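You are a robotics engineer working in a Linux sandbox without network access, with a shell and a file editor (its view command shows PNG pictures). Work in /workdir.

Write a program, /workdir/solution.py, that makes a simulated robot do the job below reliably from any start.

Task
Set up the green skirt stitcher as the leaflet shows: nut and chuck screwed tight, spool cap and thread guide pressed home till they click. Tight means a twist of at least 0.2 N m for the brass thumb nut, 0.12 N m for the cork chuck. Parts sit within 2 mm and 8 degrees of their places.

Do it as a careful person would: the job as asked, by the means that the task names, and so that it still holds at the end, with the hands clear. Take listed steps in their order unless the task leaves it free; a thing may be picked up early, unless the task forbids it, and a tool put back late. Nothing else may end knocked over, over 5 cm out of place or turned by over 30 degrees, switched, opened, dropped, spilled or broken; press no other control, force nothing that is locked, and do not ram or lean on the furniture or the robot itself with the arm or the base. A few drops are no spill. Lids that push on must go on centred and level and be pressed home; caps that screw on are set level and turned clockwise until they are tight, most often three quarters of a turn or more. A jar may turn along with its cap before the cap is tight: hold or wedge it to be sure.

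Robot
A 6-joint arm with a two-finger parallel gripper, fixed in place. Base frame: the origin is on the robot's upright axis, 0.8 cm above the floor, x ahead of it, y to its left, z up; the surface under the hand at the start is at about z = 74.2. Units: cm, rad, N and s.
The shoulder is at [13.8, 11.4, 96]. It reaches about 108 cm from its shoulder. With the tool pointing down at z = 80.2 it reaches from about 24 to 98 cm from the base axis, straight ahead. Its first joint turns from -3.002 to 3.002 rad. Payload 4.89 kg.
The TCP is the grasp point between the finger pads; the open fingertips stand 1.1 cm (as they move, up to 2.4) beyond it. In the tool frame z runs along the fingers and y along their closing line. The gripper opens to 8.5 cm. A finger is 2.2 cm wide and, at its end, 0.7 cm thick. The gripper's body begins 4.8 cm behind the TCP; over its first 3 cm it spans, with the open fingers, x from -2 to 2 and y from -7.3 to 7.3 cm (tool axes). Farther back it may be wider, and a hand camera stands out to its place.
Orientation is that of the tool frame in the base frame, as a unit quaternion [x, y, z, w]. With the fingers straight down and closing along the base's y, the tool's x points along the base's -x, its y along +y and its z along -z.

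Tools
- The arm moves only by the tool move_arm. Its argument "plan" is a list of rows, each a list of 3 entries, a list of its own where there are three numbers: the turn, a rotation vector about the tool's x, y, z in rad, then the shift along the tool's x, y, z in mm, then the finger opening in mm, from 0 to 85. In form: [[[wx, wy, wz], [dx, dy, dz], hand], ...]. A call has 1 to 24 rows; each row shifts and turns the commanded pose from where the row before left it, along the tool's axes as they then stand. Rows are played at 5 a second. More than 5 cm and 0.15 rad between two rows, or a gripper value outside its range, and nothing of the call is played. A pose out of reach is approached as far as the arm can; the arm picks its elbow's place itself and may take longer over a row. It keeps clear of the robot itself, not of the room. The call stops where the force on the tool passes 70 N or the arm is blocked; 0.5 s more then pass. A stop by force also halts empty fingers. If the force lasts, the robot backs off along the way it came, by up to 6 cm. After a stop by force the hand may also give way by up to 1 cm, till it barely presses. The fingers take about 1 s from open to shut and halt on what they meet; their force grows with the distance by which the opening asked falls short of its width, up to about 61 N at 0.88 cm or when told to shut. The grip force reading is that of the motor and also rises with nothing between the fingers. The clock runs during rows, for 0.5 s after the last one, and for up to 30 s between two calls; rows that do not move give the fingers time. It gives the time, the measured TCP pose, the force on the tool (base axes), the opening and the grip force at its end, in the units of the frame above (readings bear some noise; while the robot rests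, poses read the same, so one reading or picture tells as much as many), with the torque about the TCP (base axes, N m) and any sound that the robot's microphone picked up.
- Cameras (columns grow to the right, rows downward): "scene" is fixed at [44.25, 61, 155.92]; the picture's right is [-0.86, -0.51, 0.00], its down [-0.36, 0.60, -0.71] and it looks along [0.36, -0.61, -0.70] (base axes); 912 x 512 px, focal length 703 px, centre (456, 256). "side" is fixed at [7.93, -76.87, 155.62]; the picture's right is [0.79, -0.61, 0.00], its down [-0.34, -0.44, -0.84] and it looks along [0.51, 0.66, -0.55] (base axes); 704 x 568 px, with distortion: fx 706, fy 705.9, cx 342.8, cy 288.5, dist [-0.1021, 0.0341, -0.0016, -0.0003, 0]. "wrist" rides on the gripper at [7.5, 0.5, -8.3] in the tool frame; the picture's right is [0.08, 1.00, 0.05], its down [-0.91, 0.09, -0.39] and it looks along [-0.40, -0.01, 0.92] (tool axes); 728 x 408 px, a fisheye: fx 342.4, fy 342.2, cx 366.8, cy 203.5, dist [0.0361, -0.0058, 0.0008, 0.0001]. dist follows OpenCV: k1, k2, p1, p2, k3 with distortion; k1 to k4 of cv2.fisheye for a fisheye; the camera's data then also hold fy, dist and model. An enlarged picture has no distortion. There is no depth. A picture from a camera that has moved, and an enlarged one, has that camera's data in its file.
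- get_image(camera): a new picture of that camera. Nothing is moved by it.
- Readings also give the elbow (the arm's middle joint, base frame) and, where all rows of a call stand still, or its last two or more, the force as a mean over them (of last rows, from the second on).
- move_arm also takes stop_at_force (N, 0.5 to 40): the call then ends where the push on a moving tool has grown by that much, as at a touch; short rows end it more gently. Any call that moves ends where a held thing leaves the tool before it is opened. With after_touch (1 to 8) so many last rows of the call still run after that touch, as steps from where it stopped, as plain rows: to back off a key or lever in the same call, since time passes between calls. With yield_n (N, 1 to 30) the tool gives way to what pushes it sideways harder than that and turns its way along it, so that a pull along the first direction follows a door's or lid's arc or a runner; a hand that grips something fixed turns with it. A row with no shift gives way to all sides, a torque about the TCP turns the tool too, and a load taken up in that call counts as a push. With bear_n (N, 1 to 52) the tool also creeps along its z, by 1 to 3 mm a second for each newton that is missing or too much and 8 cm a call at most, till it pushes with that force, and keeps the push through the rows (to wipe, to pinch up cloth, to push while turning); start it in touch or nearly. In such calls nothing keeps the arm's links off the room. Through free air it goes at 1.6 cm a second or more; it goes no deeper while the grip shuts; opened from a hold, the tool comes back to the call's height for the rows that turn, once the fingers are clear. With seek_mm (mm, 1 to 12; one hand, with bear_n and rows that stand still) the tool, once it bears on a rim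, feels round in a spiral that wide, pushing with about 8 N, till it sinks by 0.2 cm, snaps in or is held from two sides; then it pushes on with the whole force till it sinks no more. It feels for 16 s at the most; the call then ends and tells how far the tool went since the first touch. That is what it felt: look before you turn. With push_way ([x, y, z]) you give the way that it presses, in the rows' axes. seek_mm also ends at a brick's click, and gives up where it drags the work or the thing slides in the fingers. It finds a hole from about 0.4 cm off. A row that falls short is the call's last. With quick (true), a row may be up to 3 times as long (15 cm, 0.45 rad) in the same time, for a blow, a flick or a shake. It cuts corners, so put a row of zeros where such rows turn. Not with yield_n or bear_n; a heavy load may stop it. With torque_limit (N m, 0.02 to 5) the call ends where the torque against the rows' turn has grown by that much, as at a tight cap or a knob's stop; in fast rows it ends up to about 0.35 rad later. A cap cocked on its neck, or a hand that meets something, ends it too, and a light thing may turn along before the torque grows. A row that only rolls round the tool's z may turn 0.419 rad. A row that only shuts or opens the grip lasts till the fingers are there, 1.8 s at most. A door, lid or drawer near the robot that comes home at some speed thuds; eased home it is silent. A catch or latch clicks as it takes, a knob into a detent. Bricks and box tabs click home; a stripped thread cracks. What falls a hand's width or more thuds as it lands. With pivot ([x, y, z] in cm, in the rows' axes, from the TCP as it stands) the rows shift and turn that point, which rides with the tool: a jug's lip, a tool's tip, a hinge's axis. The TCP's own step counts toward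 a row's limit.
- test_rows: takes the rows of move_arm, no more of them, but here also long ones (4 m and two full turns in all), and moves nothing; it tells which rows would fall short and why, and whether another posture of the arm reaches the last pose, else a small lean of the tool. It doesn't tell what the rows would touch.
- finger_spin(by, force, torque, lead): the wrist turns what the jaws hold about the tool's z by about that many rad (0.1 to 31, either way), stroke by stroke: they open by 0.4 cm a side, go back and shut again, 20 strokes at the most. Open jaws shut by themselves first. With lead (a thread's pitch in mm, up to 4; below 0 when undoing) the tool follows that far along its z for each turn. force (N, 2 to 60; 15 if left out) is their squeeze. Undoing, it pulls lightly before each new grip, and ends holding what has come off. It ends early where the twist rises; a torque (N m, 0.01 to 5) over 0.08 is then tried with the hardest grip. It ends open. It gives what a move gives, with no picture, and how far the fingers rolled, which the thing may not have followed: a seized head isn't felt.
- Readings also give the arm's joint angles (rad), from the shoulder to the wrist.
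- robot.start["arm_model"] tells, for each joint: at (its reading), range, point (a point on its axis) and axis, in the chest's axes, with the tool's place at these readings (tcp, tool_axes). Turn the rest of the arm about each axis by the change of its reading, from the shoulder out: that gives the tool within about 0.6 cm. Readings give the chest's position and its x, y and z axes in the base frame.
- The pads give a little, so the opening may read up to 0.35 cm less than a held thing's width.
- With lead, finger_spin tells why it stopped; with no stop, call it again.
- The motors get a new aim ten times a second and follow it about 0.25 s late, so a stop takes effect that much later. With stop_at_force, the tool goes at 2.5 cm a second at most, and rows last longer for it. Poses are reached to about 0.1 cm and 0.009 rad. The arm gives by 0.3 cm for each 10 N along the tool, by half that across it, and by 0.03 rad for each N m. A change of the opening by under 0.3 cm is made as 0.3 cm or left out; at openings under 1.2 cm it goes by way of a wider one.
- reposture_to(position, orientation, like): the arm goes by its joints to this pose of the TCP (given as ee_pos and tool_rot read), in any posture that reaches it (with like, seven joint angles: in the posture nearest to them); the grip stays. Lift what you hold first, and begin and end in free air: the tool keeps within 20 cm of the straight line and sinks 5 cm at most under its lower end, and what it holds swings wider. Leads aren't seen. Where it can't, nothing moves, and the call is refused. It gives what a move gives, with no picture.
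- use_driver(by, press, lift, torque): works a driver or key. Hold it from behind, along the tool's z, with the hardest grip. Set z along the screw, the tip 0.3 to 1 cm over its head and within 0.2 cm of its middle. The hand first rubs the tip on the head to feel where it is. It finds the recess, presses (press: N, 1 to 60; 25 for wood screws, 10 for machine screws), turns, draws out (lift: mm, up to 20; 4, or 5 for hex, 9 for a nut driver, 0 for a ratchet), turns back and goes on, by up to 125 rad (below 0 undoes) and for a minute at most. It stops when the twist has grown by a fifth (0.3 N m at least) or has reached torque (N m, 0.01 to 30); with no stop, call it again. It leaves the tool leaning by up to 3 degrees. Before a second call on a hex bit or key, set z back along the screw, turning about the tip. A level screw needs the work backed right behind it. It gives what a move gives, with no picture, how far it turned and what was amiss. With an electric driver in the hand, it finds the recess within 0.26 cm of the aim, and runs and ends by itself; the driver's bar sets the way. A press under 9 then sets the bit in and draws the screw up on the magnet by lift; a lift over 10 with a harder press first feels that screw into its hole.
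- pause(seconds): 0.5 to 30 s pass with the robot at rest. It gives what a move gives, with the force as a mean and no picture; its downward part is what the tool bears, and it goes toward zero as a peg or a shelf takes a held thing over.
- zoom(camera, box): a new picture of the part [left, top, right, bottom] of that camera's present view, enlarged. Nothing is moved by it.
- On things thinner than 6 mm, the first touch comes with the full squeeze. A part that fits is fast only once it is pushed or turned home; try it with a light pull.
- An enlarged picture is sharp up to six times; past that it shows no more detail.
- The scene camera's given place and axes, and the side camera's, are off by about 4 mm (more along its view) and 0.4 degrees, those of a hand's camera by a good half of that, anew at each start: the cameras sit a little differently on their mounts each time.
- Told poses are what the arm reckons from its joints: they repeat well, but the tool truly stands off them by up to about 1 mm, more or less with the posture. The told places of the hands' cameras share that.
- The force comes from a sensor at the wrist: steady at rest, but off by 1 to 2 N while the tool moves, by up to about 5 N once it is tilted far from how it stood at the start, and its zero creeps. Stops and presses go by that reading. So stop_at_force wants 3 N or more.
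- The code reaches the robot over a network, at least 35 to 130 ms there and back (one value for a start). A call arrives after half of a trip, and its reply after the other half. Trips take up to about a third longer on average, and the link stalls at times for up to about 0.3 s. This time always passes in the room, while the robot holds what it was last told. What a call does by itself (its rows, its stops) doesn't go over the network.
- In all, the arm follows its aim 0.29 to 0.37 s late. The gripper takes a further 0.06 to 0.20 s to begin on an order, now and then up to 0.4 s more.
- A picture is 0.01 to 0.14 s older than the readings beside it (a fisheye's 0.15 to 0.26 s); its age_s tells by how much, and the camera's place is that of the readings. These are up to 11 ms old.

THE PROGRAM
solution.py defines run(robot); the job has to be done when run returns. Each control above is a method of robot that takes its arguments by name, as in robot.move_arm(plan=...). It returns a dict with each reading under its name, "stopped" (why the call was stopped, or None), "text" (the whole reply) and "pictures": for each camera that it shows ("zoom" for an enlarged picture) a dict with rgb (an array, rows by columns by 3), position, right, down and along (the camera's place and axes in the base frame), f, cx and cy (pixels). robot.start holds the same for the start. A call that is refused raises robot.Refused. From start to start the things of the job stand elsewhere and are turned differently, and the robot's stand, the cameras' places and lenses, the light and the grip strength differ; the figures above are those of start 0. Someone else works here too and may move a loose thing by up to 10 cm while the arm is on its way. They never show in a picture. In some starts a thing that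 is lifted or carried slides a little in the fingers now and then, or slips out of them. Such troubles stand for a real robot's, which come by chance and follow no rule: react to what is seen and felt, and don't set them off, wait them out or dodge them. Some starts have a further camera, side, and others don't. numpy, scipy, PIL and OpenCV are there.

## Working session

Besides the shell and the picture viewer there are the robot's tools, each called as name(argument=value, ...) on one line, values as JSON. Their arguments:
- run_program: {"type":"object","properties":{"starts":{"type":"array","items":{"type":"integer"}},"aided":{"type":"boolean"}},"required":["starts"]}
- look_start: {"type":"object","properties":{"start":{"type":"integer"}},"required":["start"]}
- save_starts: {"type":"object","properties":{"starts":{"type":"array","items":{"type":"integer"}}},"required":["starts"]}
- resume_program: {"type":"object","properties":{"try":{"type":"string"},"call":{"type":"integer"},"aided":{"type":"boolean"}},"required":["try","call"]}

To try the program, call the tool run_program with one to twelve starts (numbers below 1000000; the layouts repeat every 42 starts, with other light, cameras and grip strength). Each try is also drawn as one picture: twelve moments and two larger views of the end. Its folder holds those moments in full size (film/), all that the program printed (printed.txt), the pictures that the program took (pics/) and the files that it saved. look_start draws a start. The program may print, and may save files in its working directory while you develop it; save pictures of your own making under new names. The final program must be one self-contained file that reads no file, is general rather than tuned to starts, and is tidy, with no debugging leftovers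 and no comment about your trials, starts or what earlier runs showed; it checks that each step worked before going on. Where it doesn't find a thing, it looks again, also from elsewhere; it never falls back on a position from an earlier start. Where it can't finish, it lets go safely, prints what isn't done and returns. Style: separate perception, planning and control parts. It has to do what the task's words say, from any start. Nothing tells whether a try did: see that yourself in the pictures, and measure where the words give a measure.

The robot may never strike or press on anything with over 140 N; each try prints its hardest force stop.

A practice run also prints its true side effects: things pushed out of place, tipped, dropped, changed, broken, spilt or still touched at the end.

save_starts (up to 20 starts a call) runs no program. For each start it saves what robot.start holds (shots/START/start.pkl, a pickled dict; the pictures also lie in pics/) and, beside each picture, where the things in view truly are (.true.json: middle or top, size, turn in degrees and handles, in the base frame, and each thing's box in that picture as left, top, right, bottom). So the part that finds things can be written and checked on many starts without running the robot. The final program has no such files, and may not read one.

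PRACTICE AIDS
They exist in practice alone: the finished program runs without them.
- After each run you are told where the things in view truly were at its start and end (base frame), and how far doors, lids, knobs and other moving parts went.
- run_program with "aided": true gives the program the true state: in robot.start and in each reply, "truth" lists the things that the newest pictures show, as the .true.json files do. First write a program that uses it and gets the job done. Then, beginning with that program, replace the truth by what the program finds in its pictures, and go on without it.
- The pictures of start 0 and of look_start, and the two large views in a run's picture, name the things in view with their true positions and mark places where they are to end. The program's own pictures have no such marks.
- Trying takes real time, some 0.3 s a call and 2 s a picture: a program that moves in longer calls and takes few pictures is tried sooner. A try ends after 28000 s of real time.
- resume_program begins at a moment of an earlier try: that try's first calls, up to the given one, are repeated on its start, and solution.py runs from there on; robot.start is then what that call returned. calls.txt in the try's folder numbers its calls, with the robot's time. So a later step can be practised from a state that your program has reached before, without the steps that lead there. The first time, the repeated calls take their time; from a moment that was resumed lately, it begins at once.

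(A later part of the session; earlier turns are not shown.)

```bash
cd /workdir; ls runs; for d in runs/009* runs/01[0-3]*; do echo "#### $d"; grep -n -i "spin" $d/calls.txt | cut -c1-400 | head -5; done; for d in runs/009* runs/01[0-3]*; do if grep -q finger_spin $d/calls.txt; then echo "### $d"; cut -c1-420 $d/log.txt | head -50; fi; done
```

```text
002_start0
003_start0
004_start0
005_start0
006_start1
006_start2
007_start10
007_start12
007_start13
007_start15
007_start17
007_start19
007_start5
007_start8
008_start19
009_start19
010_start19
011_start19
012_start19
013_start19
014_start0
014_start13
014_start14
014_start15
014_start18
014_start3
014_start5
014_start8
#### runs/009_start19
220:220 331.4 s finger_spin
222:222 348.8 s finger_spin
224:224 373.0 s finger_spin
226:226 397.6 s finger_spin
228:228 422.2 s finger_spin
#### runs/010_start19
220:220 381.0 s finger_spin
222:222 454.2 s finger_spin
224:224 466.9 s finger_spin
#### runs/011_start19
220:220 381.0 s finger_spin
222:222 454.2 s finger_spin
224:224 466.9 s finger_spin
#### runs/012_start19
220:220 381.0 s finger_spin
222:222 454.2 s finger_spin
224:224 466.9 s finger_spin
#### runs/013_start19
220:220 381.0 s finger_spin
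222:222 454.2 s finger_spin
224:224 466.9 s finger_spin
### runs/009_start19
start t 313.9 p [69.29 22.79 84.02] j6 0.279 F [-0.4, -0.3, 0.4] T [0.12, -0.08, 0.01] w 2.6 gf 42.5 stop stopped in row 6: the force on the tool changed by as much as was asked; the commanded pose now lies on the ro {'stopped in row 6': "the force on the tool changed by as much as was asked; the commanded pose now lies on the row's line, as far along as the tool got"}
   TRUE [([69.3, 22.8, 82.0], -15.0, 0, [81.3, 82.8])]
spin t 331.4 p [69.28 22.8  83.98] j6 1.187 F [0.0, -0.1, -0.2] T [0.03, 0.0, 0.0] w 3.88 gf 0.1 stop  {'mean force': [-0.05, -0.13, -0.11], 'fingers rolled': 3.002, 'strokes': 3}
   TRUE [([69.3, 22.8, 82.0], 173.0, 0, [81.3, 82.7])]
time: 331.4
ee_pos: [69.28, 22.8, 83.98]
tool_rot: [0.498, 0.867, 0.002, 0.002]
wrist_force: [0.0, -0.1, -0.2]
mean force: [-0.05, -0.13, -0.11]
wrist_torque: [0.03, 0.0, 0.0]
gripper_width: 3.88
gripper_force: 0.1
joint angles: [0.145, 0.6, 0.0, 1.597, 2.203, 1.571, 1.187]
elbow: [29.6, 4.21, 131.1]
chest position: [-0.02, -0.0, 96.01]
chest axes: [[1.0, 0.0, 0.0], [0.0, 1.0, 0.0], [0.0, 0.0, 1.0]]
fingers rolled: 3.002
strokes: 3
spin t 348.8 p [69.27 22.76 83.94] j6 2.098 F [-1.1, -0.3, 0.1] T [0.05, -0.16, 0.01] w 3.88 gf 0.0 stop  {'mean force': [-1.07, -0.44, 0.03], 'fingers rolled': 3.002, 'strokes': 2}
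   TRUE [([69.3, 22.8, 82.0], 1.0, 0, [81.2, 82.7])]
spin t 373.0 p [69.27 22.8  83.92] j6 1.962 F [-0.8, -0.1, 0.2] T [0.02, -0.12, 0.0] w 3.88 gf 0.0 stop  {'mean force': [-0.63, 0.0, 0.22], 'fingers rolled': 3.002, 'strokes': 3}
   TRUE [([69.3, 22.8, 81.9], -171.0, 0, [81.2, 82.6])]
spin t 397.6 p [69.27 22.85 83.88] j6 1.831 F [0.2, -0.6, 0.2] T [0.08, 0.04, -0.02] w 3.88 gf 0.0 stop  {'mean force': [0.08, -0.57, 0.09], 'fingers rolled': 3.002, 'strokes': 3}
   TRUE [([69.3, 22.8, 81.9], 17.0, 0, [81.1, 82.6])]
spin t 422.2 p [69.29 22.83 83.88] j6 1.693 F [0.4, -0.4, -0.4] T [0.07, 0.06, -0.01] w 3.88 gf 0.2 stop  {'mean force': [0.4, -0.29, -0.39], 'fingers rolled': 3.002, 'strokes': 3}
   TRUE [([69.3, 22.8, 81.8], -155.0, 0, [81.1, 82.5])]
spin t 448.1 p [69.29 22.86 83.9 ] j6 1.555 F [-0.4, -0.4, -0.1] T [0.07, -0.06, -0.01] w 3.88 gf 0.0 stop  {'mean force': [-0.49, -0.16, -0.08], 'fingers rolled': 3.002, 'strokes': 3}
   TRUE [([69.3, 22.8, 81.8], 32.0, 0, [81.0, 82.5])]
spin t 465.2 p [69.33 22.76 83.88] j6 2.459 F [-0.4, 0.5, 0.5] T [-0.06, -0.07, -0.01] w 3.88 gf 0.1 stop  {'mean force': [-0.5, 0.42, 0.32], 'fingers rolled': 3.002, 'strokes': 2}
   TRUE [([69.3, 22.8, 81.7], -141.0, 0, [81.0, 82.5])]
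spin t 489.8 p [69.34 22.76 83.87] j6 2.321 F [-0.3, -0.8, 0.9] T [0.12, -0.05, -0.01] w 3.88 gf 0.0 stop  {'mean force': [-0.39, -0.74, 0.8], 'fingers rolled': 3.002, 'strokes': 3}
   TRUE [([69.3, 22.8, 81.7], 47.0, 0, [80.9, 82.4])]
spin t 514.8 p [69.31 22.68 83.89] j6 2.183 F [-0.2, 0.1, 0.2] T [-0.01, -0.03, -0.01] w 3.88 gf 0.1 stop  {'mean force': [-0.17, 0.15, -0.01], 'fingers rolled': 3.002, 'strokes': 3}
   TRUE [([69.3, 22.8, 81.6], -127.0, 0, [80.9, 82.4])]
spin t 538.8 p [69.36 22.72 83.85] j6 2.042 F [-0.1, -0.5, 0.4] T [0.08, -0.02, -0.02] w 3.88 gf 0.0 stop  {'mean force': [-0.18, -0.7, 0.42], 'fingers rolled': 3.002, 'strokes': 3}
   TRUE [([69.3, 22.8, 81.6], 60.0, 0, [80.8, 82.3])]
time: 538.8
ee_pos: [69.36, 22.72, 83.85]
tool_rot: [0.815, 0.58, -0.01, -0.013]
wrist_force: [-0.1, -0.5, 0.4]
mean force: [-0.18, -0.7, 0.42]
wrist_torque: [0.08, -0.02, -0.02]
gripper_width: 3.88
gripper_force: 0.0
joint angles: [0.138, 0.613, 0.0, 1.567, 2.15, 1.555, 2.042]
elbow: [30.11, 4.11, 130.81]
chest position: [-0.02, -0.0, 96.01]
chest axes: [[1.0, 0.0, 0.0], [0.0, 1.0, 0.0], [0.0, 0.0, 1.0]]
fingers rolled: 3.002
strokes: 3
### runs/010_start19
start t 313.9 p [69.29 22.79 84.02] j6 0.279 F [-0.4, -0.3, 0.4] T [0.12, -0.08, 0.01] w 2.6 gf 42.5 stop stopped in row 6: the force on the tool changed by as much as was asked; the commanded pose now lies on the ro {'stopped in row 6': "the force on the tool changed by as much as was asked; the commanded pose now lies on the row's line, as far along as the tool got"}
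   TRUE [([69.3, 22.8, 82.0], -15.0, 0, [81.3, 82.8])]
spin t 381.0 p [69.29 22.77 83.73] j6 2.723 F [-0.4, -1.0, 0.4] T [0.14, -0.06, 0.0] w 3.88 gf 0.0 stop  {'mean force': [-0.31, -0.91, 0.3], 'fingers rolled': 18.151, 'strokes': 7}
   TRUE [([69.3, 22.8, 81.8], 24.0, 0, [81.0, 82.5])]
spin t 454.2 p [69.28 22.79 83.61] j6 1.429 F [-0.6, -0.3, -0.4] T [0.06, -0.11, 0.0] w 3.84 gf 0.1 stop the twist at the wrist rose to the torque asked for {'mean force': [-0.5, -0.26, -0.26], 'fingers rolled': 14.573, 'strokes': 7}
   TRUE [([69.3, 22.8, 81.5], -148.0, 0, [80.8, 82.3])]
spin t 466.9 p [69.28 22.79 83.61] j6 1.433 F [-0.5, 0.0, -0.3] T [0.01, -0.08, 0.0] w 3.84 gf 0.0 stop the twist at the wrist rose to the torque asked for {'mean force': [-0.44, 0.06, -0.1], 'fingers rolled': 0.0, 'strokes': 2}
   TRUE [([69.3, 22.8, 81.5], -150.0, 0, [80.8, 82.3])]
time: 466.9
ee_pos: [69.28, 22.79, 83.61]
tool_rot: [0.601, 0.799, 0.0, -0.002]
wrist_force: [-0.5, 0.0, -0.3]
mean force: [-0.44, 0.06, -0.1]
wrist_torque: [0.01, -0.08, 0.0]
gripper_width: 3.84
gripper_force: 0.0
joint angles: [0.143, 0.607, 0.0, 1.593, 2.199, 1.567, 1.433]
elbow: [29.89, 4.2, 130.9]
chest position: [-0.02, -0.0, 96.01]
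chest axes: [[1.0, 0.0, 0.0], [0.0, 1.0, 0.0], [0.0, 0.0, 1.0]]
fingers rolled: 0.0
strokes: 2
stopped: the twist at the wrist rose to the torque asked for
grip t 468.8 p [69.29 22.79 83.61] j6 1.433 F [-2.8, -0.5, 1.6] T [0.14, -0.48, -0.02] w 2.56 gf 73.6 stop  {'mean force': [-0.28, 0.11, 0.48]}
twist t 469.7 p [69.29 22.79 83.61] j6 1.445 F [-1.6, -0.4, 1.8] T [-0.08, 0.22, 0.5] w 2.56 gf 74.1 stop  {}
twist t 470.6 p [69.29 22.79 83.6 ] j6 1.477 F [1.7, -0.1, 0.0] T [0.02, -0.2, 0.58] w 2.56 gf 73.6 stop  {}
twist t 471.4 p [69.29 22.79 83.6 ] j6 1.51 F [-2.5, -0.9, 2.0] T [0.06, -0.22, 0.52] w 2.56 gf 74.0 stop  {}
twist t 472.3 p [69.29 22.8  83.6 ] j6 1.536 F [1.6, 0.0, -0.2] T [0.03, -0.22, 0.62] w 2.56 gf 73.7 stop  {}
twist t 473.2 p [69.29 22.8  83.6 ] j6 1.566 F [-1.0, -0.4, 1.0] T [-0.05, 0.32, 0.56] w 2.56 gf 73.9 stop  {}
twist t 474.1 p [69.29 22.8  83.59] j6 1.593 F [-0.5, -0.5, -0.3] T [0.11, -0.43, 0.56] w 2.56 gf 74.2 stop  {}
twist t 475.0 p [69.29 22.8  83.59] j6 1.623 F [2.5, -0.4, -0.4] T [0.08, 0.25, 0.59] w 2.56 gf 73.9 stop  {}
twist t 475.9 p [69.29 22.8  83.59] j6 1.651 F [-2.8, -1.1, 2.7] T [0.06, -0.07, 0.65] w 2.56 gf 74.1 stop  {}
twist t 476.7 p [69.29 22.8  83.59] j6 1.682 F [1.8, -0.2, 0.0] T [0.08, -0.14, 0.69] w 2.56 gf 73.4 stop  {}
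twist t 477.7 p [69.29 22.8  83.58] j6 1.712 F [-2.2, -0.4, 2.3] T [-0.08, 0.02, 0.78] w 2.56 gf 74.4 stop  {}
twist t 478.7 p [69.29 22.8  83.58] j6 1.74 F [2.0, -0.3, 0.2] T [0.12, 0.36, 0.65] w 2.56 gf 73.5 stop  {}
twist t 479.6 p [69.29 22.8  83.58] j6 1.768 F [0.5, -0.7, 0.1] T [0.1, 0.13, 0.85] w 2.56 gf 74.1 stop  {}
twist t 480.4 p [69.29 22.8  83.58] j6 1.798 F [-2.1, -0.7, 2.2] T [-0.02, 0.04, 0.85] w 2.6 gf 73.0 stop  {}
twist t 481.3 p [69.29 22.8  83.57] j6 1.831 F [0.2, -0.2, 0.6] T [0.08, 0.22, 0.76] w 2.6 gf 73.6 stop  {}
twist t 482.2 p [69.29 22.8  83.57] j6 1.857 F [1.3, -1.0, 0.0] T [0.13, -0.24, 0.84] w 2.6 gf 73.3 stop  {}
twist t 483.1 p [69.29 22.8  83.57] j6 1.887 F [-0.8, -1.1, -0.3] T [-0.03, -0.47, 0.77] w 2.6 gf 74.0 stop  {}
   TRUE [([69.3, 22.8, 81.5], -170.0, 0, [80.8, 82.3])]
### runs/011_start19
twist t 484.2 p [69.31 22.81 83.58] j6 1.965 F [-0.1, -0.5, 0.7] T [0.08, 0.1, 0.84] w 2.6 gf 73.7 stop  {}
twist t 485.3 p [69.31 22.83 83.57] j6 2.049 F [1.2, 0.0, -0.3] T [0.09, -0.01, 0.69] w 2.64 gf 73.7 stop  {}
twist t 486.4 p [69.32 22.84 83.57] j6 2.135 F [0.4, -0.5, -0.1] T [0.15, -0.06, 0.61] w 2.64 gf 73.6 stop  {}
twist t 487.5 p [69.33 22.84 83.57] j6 2.218 F [-0.6, -0.7, 0.6] T [0.06, -0.13, 0.46] w 2.64 gf 73.7 stop  {}
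twist t 488.5 p [69.31 22.81 83.57] j6 2.306 F [-0.7, 0.1, 1.6] T [-0.06, -0.09, 0.27] w 2.6 gf 74.1 stop  {}
twist t 489.6 p [69.31 22.81 83.57] j6 2.382 F [-0.4, -0.6, 0.4] T [0.05, -0.04, 0.37] w 2.56 gf 73.2 stop  {}
twist t 490.7 p [69.32 22.82 83.57] j6 2.449 F [-0.5, -0.3, 1.1] T [0.03, 0.03, 0.72] w 2.56 gf 73.9 stop  {}
twist t 491.9 p [69.33 22.82 83.57] j6 2.524 F [0.2, -0.4, 0.4] T [-0.32, -0.23, 0.85] w 2.6 gf 74.7 stop  {}
twist t 493.1 p [69.34 22.82 83.57] j6 2.613 F [-0.1, -0.3, -0.2] T [0.23, 0.1, 0.7] w 2.6 gf 73.7 stop  {}
twist t 494.2 p [69.31 22.8  83.57] j6 2.69 F [0.1, 0.4, 0.5] T [-0.05, -0.06, 0.66] w 2.64 gf 73.8 stop  {}
twist t 495.3 p [69.31 22.8  83.57] j6 2.775 F [0.1, -0.5, -0.5] T [0.05, -0.06, 0.53] w 2.64 gf 73.5 stop  {}
twist t 496.4 p [69.33 22.81 83.57] j6 2.857 F [0.3, -0.4, 0.0] T [0.15, 0.05, 0.33] w 2.6 gf 73.1 stop  {}
twist t 497.4 p [69.31 22.8  83.57] j6 2.941 F [-0.5, -0.1, 0.0] T [0.01, -0.05, 0.3] w 2.56 gf 73.6 stop  {}
twist t 498.5 p [69.31 22.8  83.57] j6 3.014 F [-0.1, -1.2, -0.2] T [0.12, -0.18, 0.67] w 2.56 gf 73.6 stop  {}
### runs/012_start19
fit [78.93 33.73 75.04] -0.013762234524079986 [0.81364074 0.80653821]
down t 512.8 p [78.96 33.78 76.87] j6 -0.003 F [-0.2, 0.4, -0.1] T [-0.04, -0.04, -0.01] w 4.36 gf 0.3 stop  {}
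grip t 516.3 p [78.95 33.76 76.99] j6 -0.003 F [-0.3, -0.4, 3.7] T [0.05, -0.03, -0.01] w 2.72 gf 42.5 stop  {'mean force': [0.02, -0.37, 3.22]}
hold [ 0.02 -0.02  1.95]
lift t 518.6 p [78.86 33.75 91.25] j6 -0.003 F [-0.2, -0.4, -0.1] T [0.07, -0.04, -0.03] w 2.72 gf 42.2 stop  {}
inhand [0.07 0.02 1.97] [-0.008 -0.001 -1.   ] [0.75126725]
err [-0.08  0.03  0.02]
trim t 524.4 p [70.26 29.34 86.12] j6 0.374 F [-0.5, -0.5, 0.9] T [0.08, -0.07, 0.0] w 2.72 gf 41.8 stop  {}
insert t 527.0 p [70.23 29.35 85.58] j6 0.374 F [-0.8, -0.4, 0.6] T [0.08, -0.09, 0.01] w 2.72 gf 42.0 stop stopped in row 10: the force on the tool changed by as much as was asked; the commanded pose now lies on the r {'stopped in row 10': "the force on the tool changed by as much as was asked; the commanded pose now lies on the row's line, as far along as the tool got"}
foot 0.637263949743982
   TRUE [([70.2, 29.4, 83.7], -46.0, 0, [82.9, 84.4])]
push t 527.9 p [70.22 29.36 85.48] j6 0.374 F [-0.8, -0.4, 0.2] T [0.08, -0.1, -0.01] w 2.72 gf 42.1 stop  {}
push t 528.8 p [70.24 29.36 85.37] j6 0.374 F [-0.3, -0.2, 0.6] T [0.03, -0.05, -0.01] w 2.72 gf 42.2 stop  {}
push t 529.7 p [70.23 29.39 85.28] j6 0.374 F [-0.1, -0.5, 0.8] T [0.08, -0.01, -0.01] w 2.72 gf 42.4 stop  {}
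push t 530.5 p [70.24 29.35 85.06] j6 0.374 F [-0.6, -0.4, 0.5] T [0.06, -0.09, 0.0] w 2.72 gf 42.0 stop  {}
push t 531.4 p [70.24 29.35 85.05] j6 0.374 F [-0.6, -0.4, 2.8] T [0.08, -0.05, 0.0] w 2.72 gf 42.2 stop  {}
push t 532.3 p [70.24 29.35 85.04] j6 0.374 F [-1.0, -0.5, 5.3] T [0.07, -0.05, 0.0] w 2.72 gf 42.0 stop  {}
push t 533.2 p [70.24 29.35 85.03] j6 0.374 F [-1.6, -0.7, 7.5] T [0.09, -0.04, 0.01] w 2.72 gf 41.9 stop  {}
push t 534.0 p [70.24 29.36 85.03] j6 0.374 F [-2.1, -0.8, 9.6] T [0.09, -0.02, 0.0] w 2.72 gf 41.9 stop  {}
push t 534.9 p [70.19 29.36 84.96] j6 0.374 F [-2.6, -0.7, 9.4] T [0.04, 0.06, -0.01] w 2.72 gf 42.1 stop  {'heard': 'snap'}
push t 535.8 p [70.18 29.36 84.96] j6 0.374 F [-2.5, -0.9, 11.8] T [0.04, 0.04, 0.0] w 2.72 gf 42.0 stop  {}
push t 536.7 p [70.19 29.36 84.96] j6 0.374 F [-4.5, 1.0, 16.2] T [0.02, 0.11, -0.01] w 2.72 gf 42.3 stop  {}
push t 537.6 p [70.18 29.36 84.96] j6 0.374 F [-4.1, -1.3, 17.9] T [0.03, 0.09, 0.0] w 2.72 gf 42.0 stop  {}
   TRUE [([70.2, 29.4, 83.0], -46.0, 0, [82.3, 83.8])]
   TRUE [([70.2, 29.4, 83.0], -46.0, 0, [82.3, 83.8])]
fit [73.22 51.65 75.61] -0.03253160153776946 [0.65781263 0.57703204]
down t 548.7 p [73.23 51.64 77.4 ] j6 -0.002 F [-0.5, -0.4, 0.2] T [0.06, -0.09, 0.0] w 5.08 gf 0.1 stop  {}
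grip t 552.2 p [73.23 51.64 77.41] j6 -0.002 F [-0.4, -0.1, 0.5] T [0.02, -0.08, 0.0] w 3.48 gf 41.6 stop  {'mean force': [-0.39, -0.27, 0.34]}
hold [0.01 0.   1.8 ]
lift t 554.3 p [73.26 51.67 91.32] j6 -0.002 F [0.6, -0.2, 0.0] T [0.02, 0.08, -0.02] w 3.4 gf 39.3 stop  {}
inhand [0.03 0.05 1.84] [-0.011  0.008 -1.   ] [0.57461344]
err [-0.01  0.02 -0.04]
trim t 562.1 p [67.55  9.94 84.1 ] j6 0.08 F [-0.6, -0.2, 0.1] T [0.03, -0.1, -0.01] w 3.4 gf 39.6 stop  {}
insert t 565.8 p [67.63  9.99 83.15] j6 0.08 F [-1.1, -0.3, 0.7] T [0.06, -0.19, 0.0] w 3.4 gf 39.2 stop stopped in row 15: the force on the tool changed by as much as was asked; the commanded pose now lies on the r {'stopped in row 15': "the force on the tool changed by as much as was asked; the commanded pose now lies on the row's line, as far along as the tool got"}
foot 0.38747462474388783
   TRUE [([67.6, 10.0, 81.4], 37.0, 0, [80.0, 82.7])]
### runs/013_start19
push t 566.7 p [67.62 10.   83.17] j6 0.079 F [2.4, 0.9, 2.6] T [0.05, 0.01, 0.01] w 3.4 gf 38.8 stop  {}
push t 567.5 p [67.62 10.   83.17] j6 0.079 F [2.5, 1.4, 4.5] T [-0.06, 0.06, 0.01] w 3.4 gf 39.0 stop  {}
   TRUE [([67.6, 10.0, 81.4], 37.0, 0, [80.0, 82.7])]
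stroke t 570.9 p [67.55  9.97 83.11] j6 2.679 F [-1.6, -1.2, 5.4] T [0.13, -0.04, 0.0] w 3.4 gf 38.8 stop  {}
   TRUE [([67.6, 10.0, 81.3], -112.0, 0, [80.0, 82.6])]
regrip t 578.6 p [67.57  9.96 82.84] j6 -2.117 F [-0.4, -0.5, 0.2] T [0.07, -0.08, -0.03] w 3.44 gf 42.2 stop  {'mean force': [-0.2, -0.31, 0.21]}
stroke t 584.9 p [67.59  9.99 82.73] j6 2.684 F [2.9, 1.1, -2.8] T [0.05, -0.12, -0.02] w 3.44 gf 41.8 stop  {}
   TRUE [([67.6, 10.0, 81.2], -26.0, 0, [79.9, 82.5])]
regrip t 593.5 p [67.56 10.01 82.72] j6 -2.119 F [-0.3, -0.2, 0.8] T [0.04, -0.07, -0.02] w 3.48 gf 45.5 stop  {'mean force': [0.13, -0.03, 0.54]}
stroke t 600.2 p [67.56 10.   82.63] j6 2.681 F [0.0, -1.0, -2.4] T [0.14, -0.04, -0.02] w 3.48 gf 45.1 stop  {}
   TRUE [([67.6, 10.0, 81.1], 59.0, 0, [79.8, 82.4])]
regrip t 608.2 p [67.58 10.02 82.64] j6 -2.119 F [-0.3, -0.5, 0.5] T [0.08, -0.04, -0.02] w 3.52 gf 48.2 stop  {'mean force': [-0.18, -0.54, 0.5]}
stroke t 614.6 p [67.58  9.99 82.54] j6 2.677 F [-0.3, -0.6, 0.2] T [0.08, -0.05, -0.02] w 3.52 gf 48.1 stop  {}
   TRUE [([67.6, 10.0, 81.0], 144.0, 0, [79.7, 82.3])]
regrip t 622.6 p [67.55  9.99 82.54] j6 -2.117 F [0.2, -0.1, 0.5] T [0.01, 0.03, -0.03] w 3.52 gf 42.0 stop  {'mean force': [0.21, -0.01, 0.55]}
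stroke t 624.3 p [67.57 10.01 82.53] j6 -1.321 F [0.0, -0.2, 0.2] T [0.12, -0.03, -0.09] w 3.52 gf 42.5 stop stopped in row 6: the torque grew by the amount asked; the commanded pose is now the measured one {'stopped in row 6': 'the torque grew by the amount asked; the commanded pose is now the measured one'}
   TRUE [([67.6, 10.0, 81.0], 104.0, 0, [79.7, 82.3])]
time: 624.3
ee_pos: [67.57, 10.01, 82.53]
tool_rot: [-0.592, 0.806, 0.0, -0.002]
wrist_force: [0.0, -0.2, 0.2]
wrist_torque: [0.12, -0.03, -0.09]
gripper_width: 3.52
gripper_force: 42.5
joint angles: [-0.054, 0.532, 0.0, 1.759, 2.29, 1.573, -1.321]
elbow: [27.58, -0.5, 132.6]
joints allow a turn about the tool's z of: [4.363, -1.745]
chest position: [-0.02, -0.0, 96.01]
chest axes: [[1.0, 0.0, 0.0], [0.0, 1.0, 0.0], [0.0, 0.0, 1.0]]
stopped in row 6: the torque grew by the amount asked; the commanded pose is now the measured one
twist t 625.3 p [67.57 10.01 82.53] j6 -1.293 F [-0.4, -0.8, 0.7] T [0.14, -0.06, 0.08] w 3.52 gf 42.3 stop  {}
twist t 626.2 p [67.57 10.01 82.53] j6 -1.251 F [0.0, -0.4, 0.6] T [0.04, -0.02, 0.11] w 3.52 gf 42.6 stop  {}
twist t 627.0 p [67.57 10.01 82.53] j6 -1.21 F [0.1, -1.0, -0.4] T [0.12, 0.0, 0.1] w 3.52 gf 42.2 stop  {}
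twist t 627.9 p [67.57 10.01 82.53] j6 -1.175 F [0.1, -0.9, 0.2] T [0.11, 0.0, 0.1] w 3.52 gf 42.3 stop  {}
twist t 628.8 p [67.58 10.02 82.52] j6 -1.148 F [0.2, 0.1, 0.3] T [-0.01, -0.03, 0.58] w 3.52 gf 42.2 stop  {}
twist t 629.7 p [67.59 10.03 82.52] j6 -1.101 F [-0.3, -0.7, 0.3] T [0.1, -0.09, 0.5] w 3.52 gf 42.1 stop  {}
twist t 630.5 p [67.6  10.03 82.53] j6 -1.061 F [-0.4, -0.3, 0.7] T [0.04, -0.11, 0.43] w 3.48 gf 40.3 stop  {}
twist t 631.4 p [67.6  10.04 82.53] j6 -1.018 F [-0.1, -0.3, 0.5] T [0.03, -0.05, 0.38] w 3.48 gf 38.9 stop  {}
twist t 632.3 p [67.58 10.01 82.53] j6 -0.977 F [-0.3, -0.5, 0.6] T [0.01, -0.05, 0.24] w 3.44 gf 38.3 stop  {}
twist t 633.2 p [67.59 10.02 82.53] j6 -0.951 F [0.4, 0.1, 0.1] T [-0.02, -0.02, 0.66] w 3.4 gf 37.2 stop  {}
   TRUE [([67.6, 10.0, 81.0], 95.0, 0, [79.7, 82.3])]
twist t 635.8 p [67.6  10.03 82.53] j6 -0.892 F [2.3, -0.8, 0.2] T [0.17, -0.11, 1.41] w 3.44 gf 72.0 stop  {}
twist t 636.9 p [67.59 10.01 82.53] j6 -0.815 F [2.2, -0.5, 0.5] T [0.08, -0.08, 1.43] w 3.48 gf 73.5 stop  {}
twist t 638.0 p [67.63 10.03 82.52] j6 -0.726 F [0.3, -0.9, 1.0] T [0.07, -0.06, 1.24] w 3.52 gf 73.9 stop  {}
twist t 639.0 p [67.61 10.01 82.52] j6 -0.642 F [0.4, -0.9, 0.4] T [0.11, -0.05, 1.0] w 3.52 gf 73.4 stop  {}
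twist t 640.1 p [67.62 10.01 82.52] j6 -0.552 F [0.0, -0.8, 0.3] T [0.08, -0.05, 0.76] w 3.48 gf 74.2 stop  {}
twist t 641.2 p [67.63 10.01 82.53] j6 -0.464 F [-0.1, -0.9, 0.2] T [0.1, -0.06, 0.45] w 3.44 gf 72.5 stop  {}
twist t 642.3 p [67.65 10.01 82.53] j6 -0.403 F [0.4, -1.3, 0.2] T [0.1, -0.05, 1.07] w 3.4 gf 71.8 stop  {}
twist t 643.3 p [67.62 10.   82.53] j6 -0.342 F [0.5, -1.1, 0.7] T [0.09, 0.0, 1.64] w 3.44 gf 72.8 stop  {}
twist t 644.4 p [67.65 10.   82.52] j6 -0.248 F [0.3, -1.5, 0.9] T [0.09, -0.04, 1.33] w 3.48 gf 74.0 stop  {}
```

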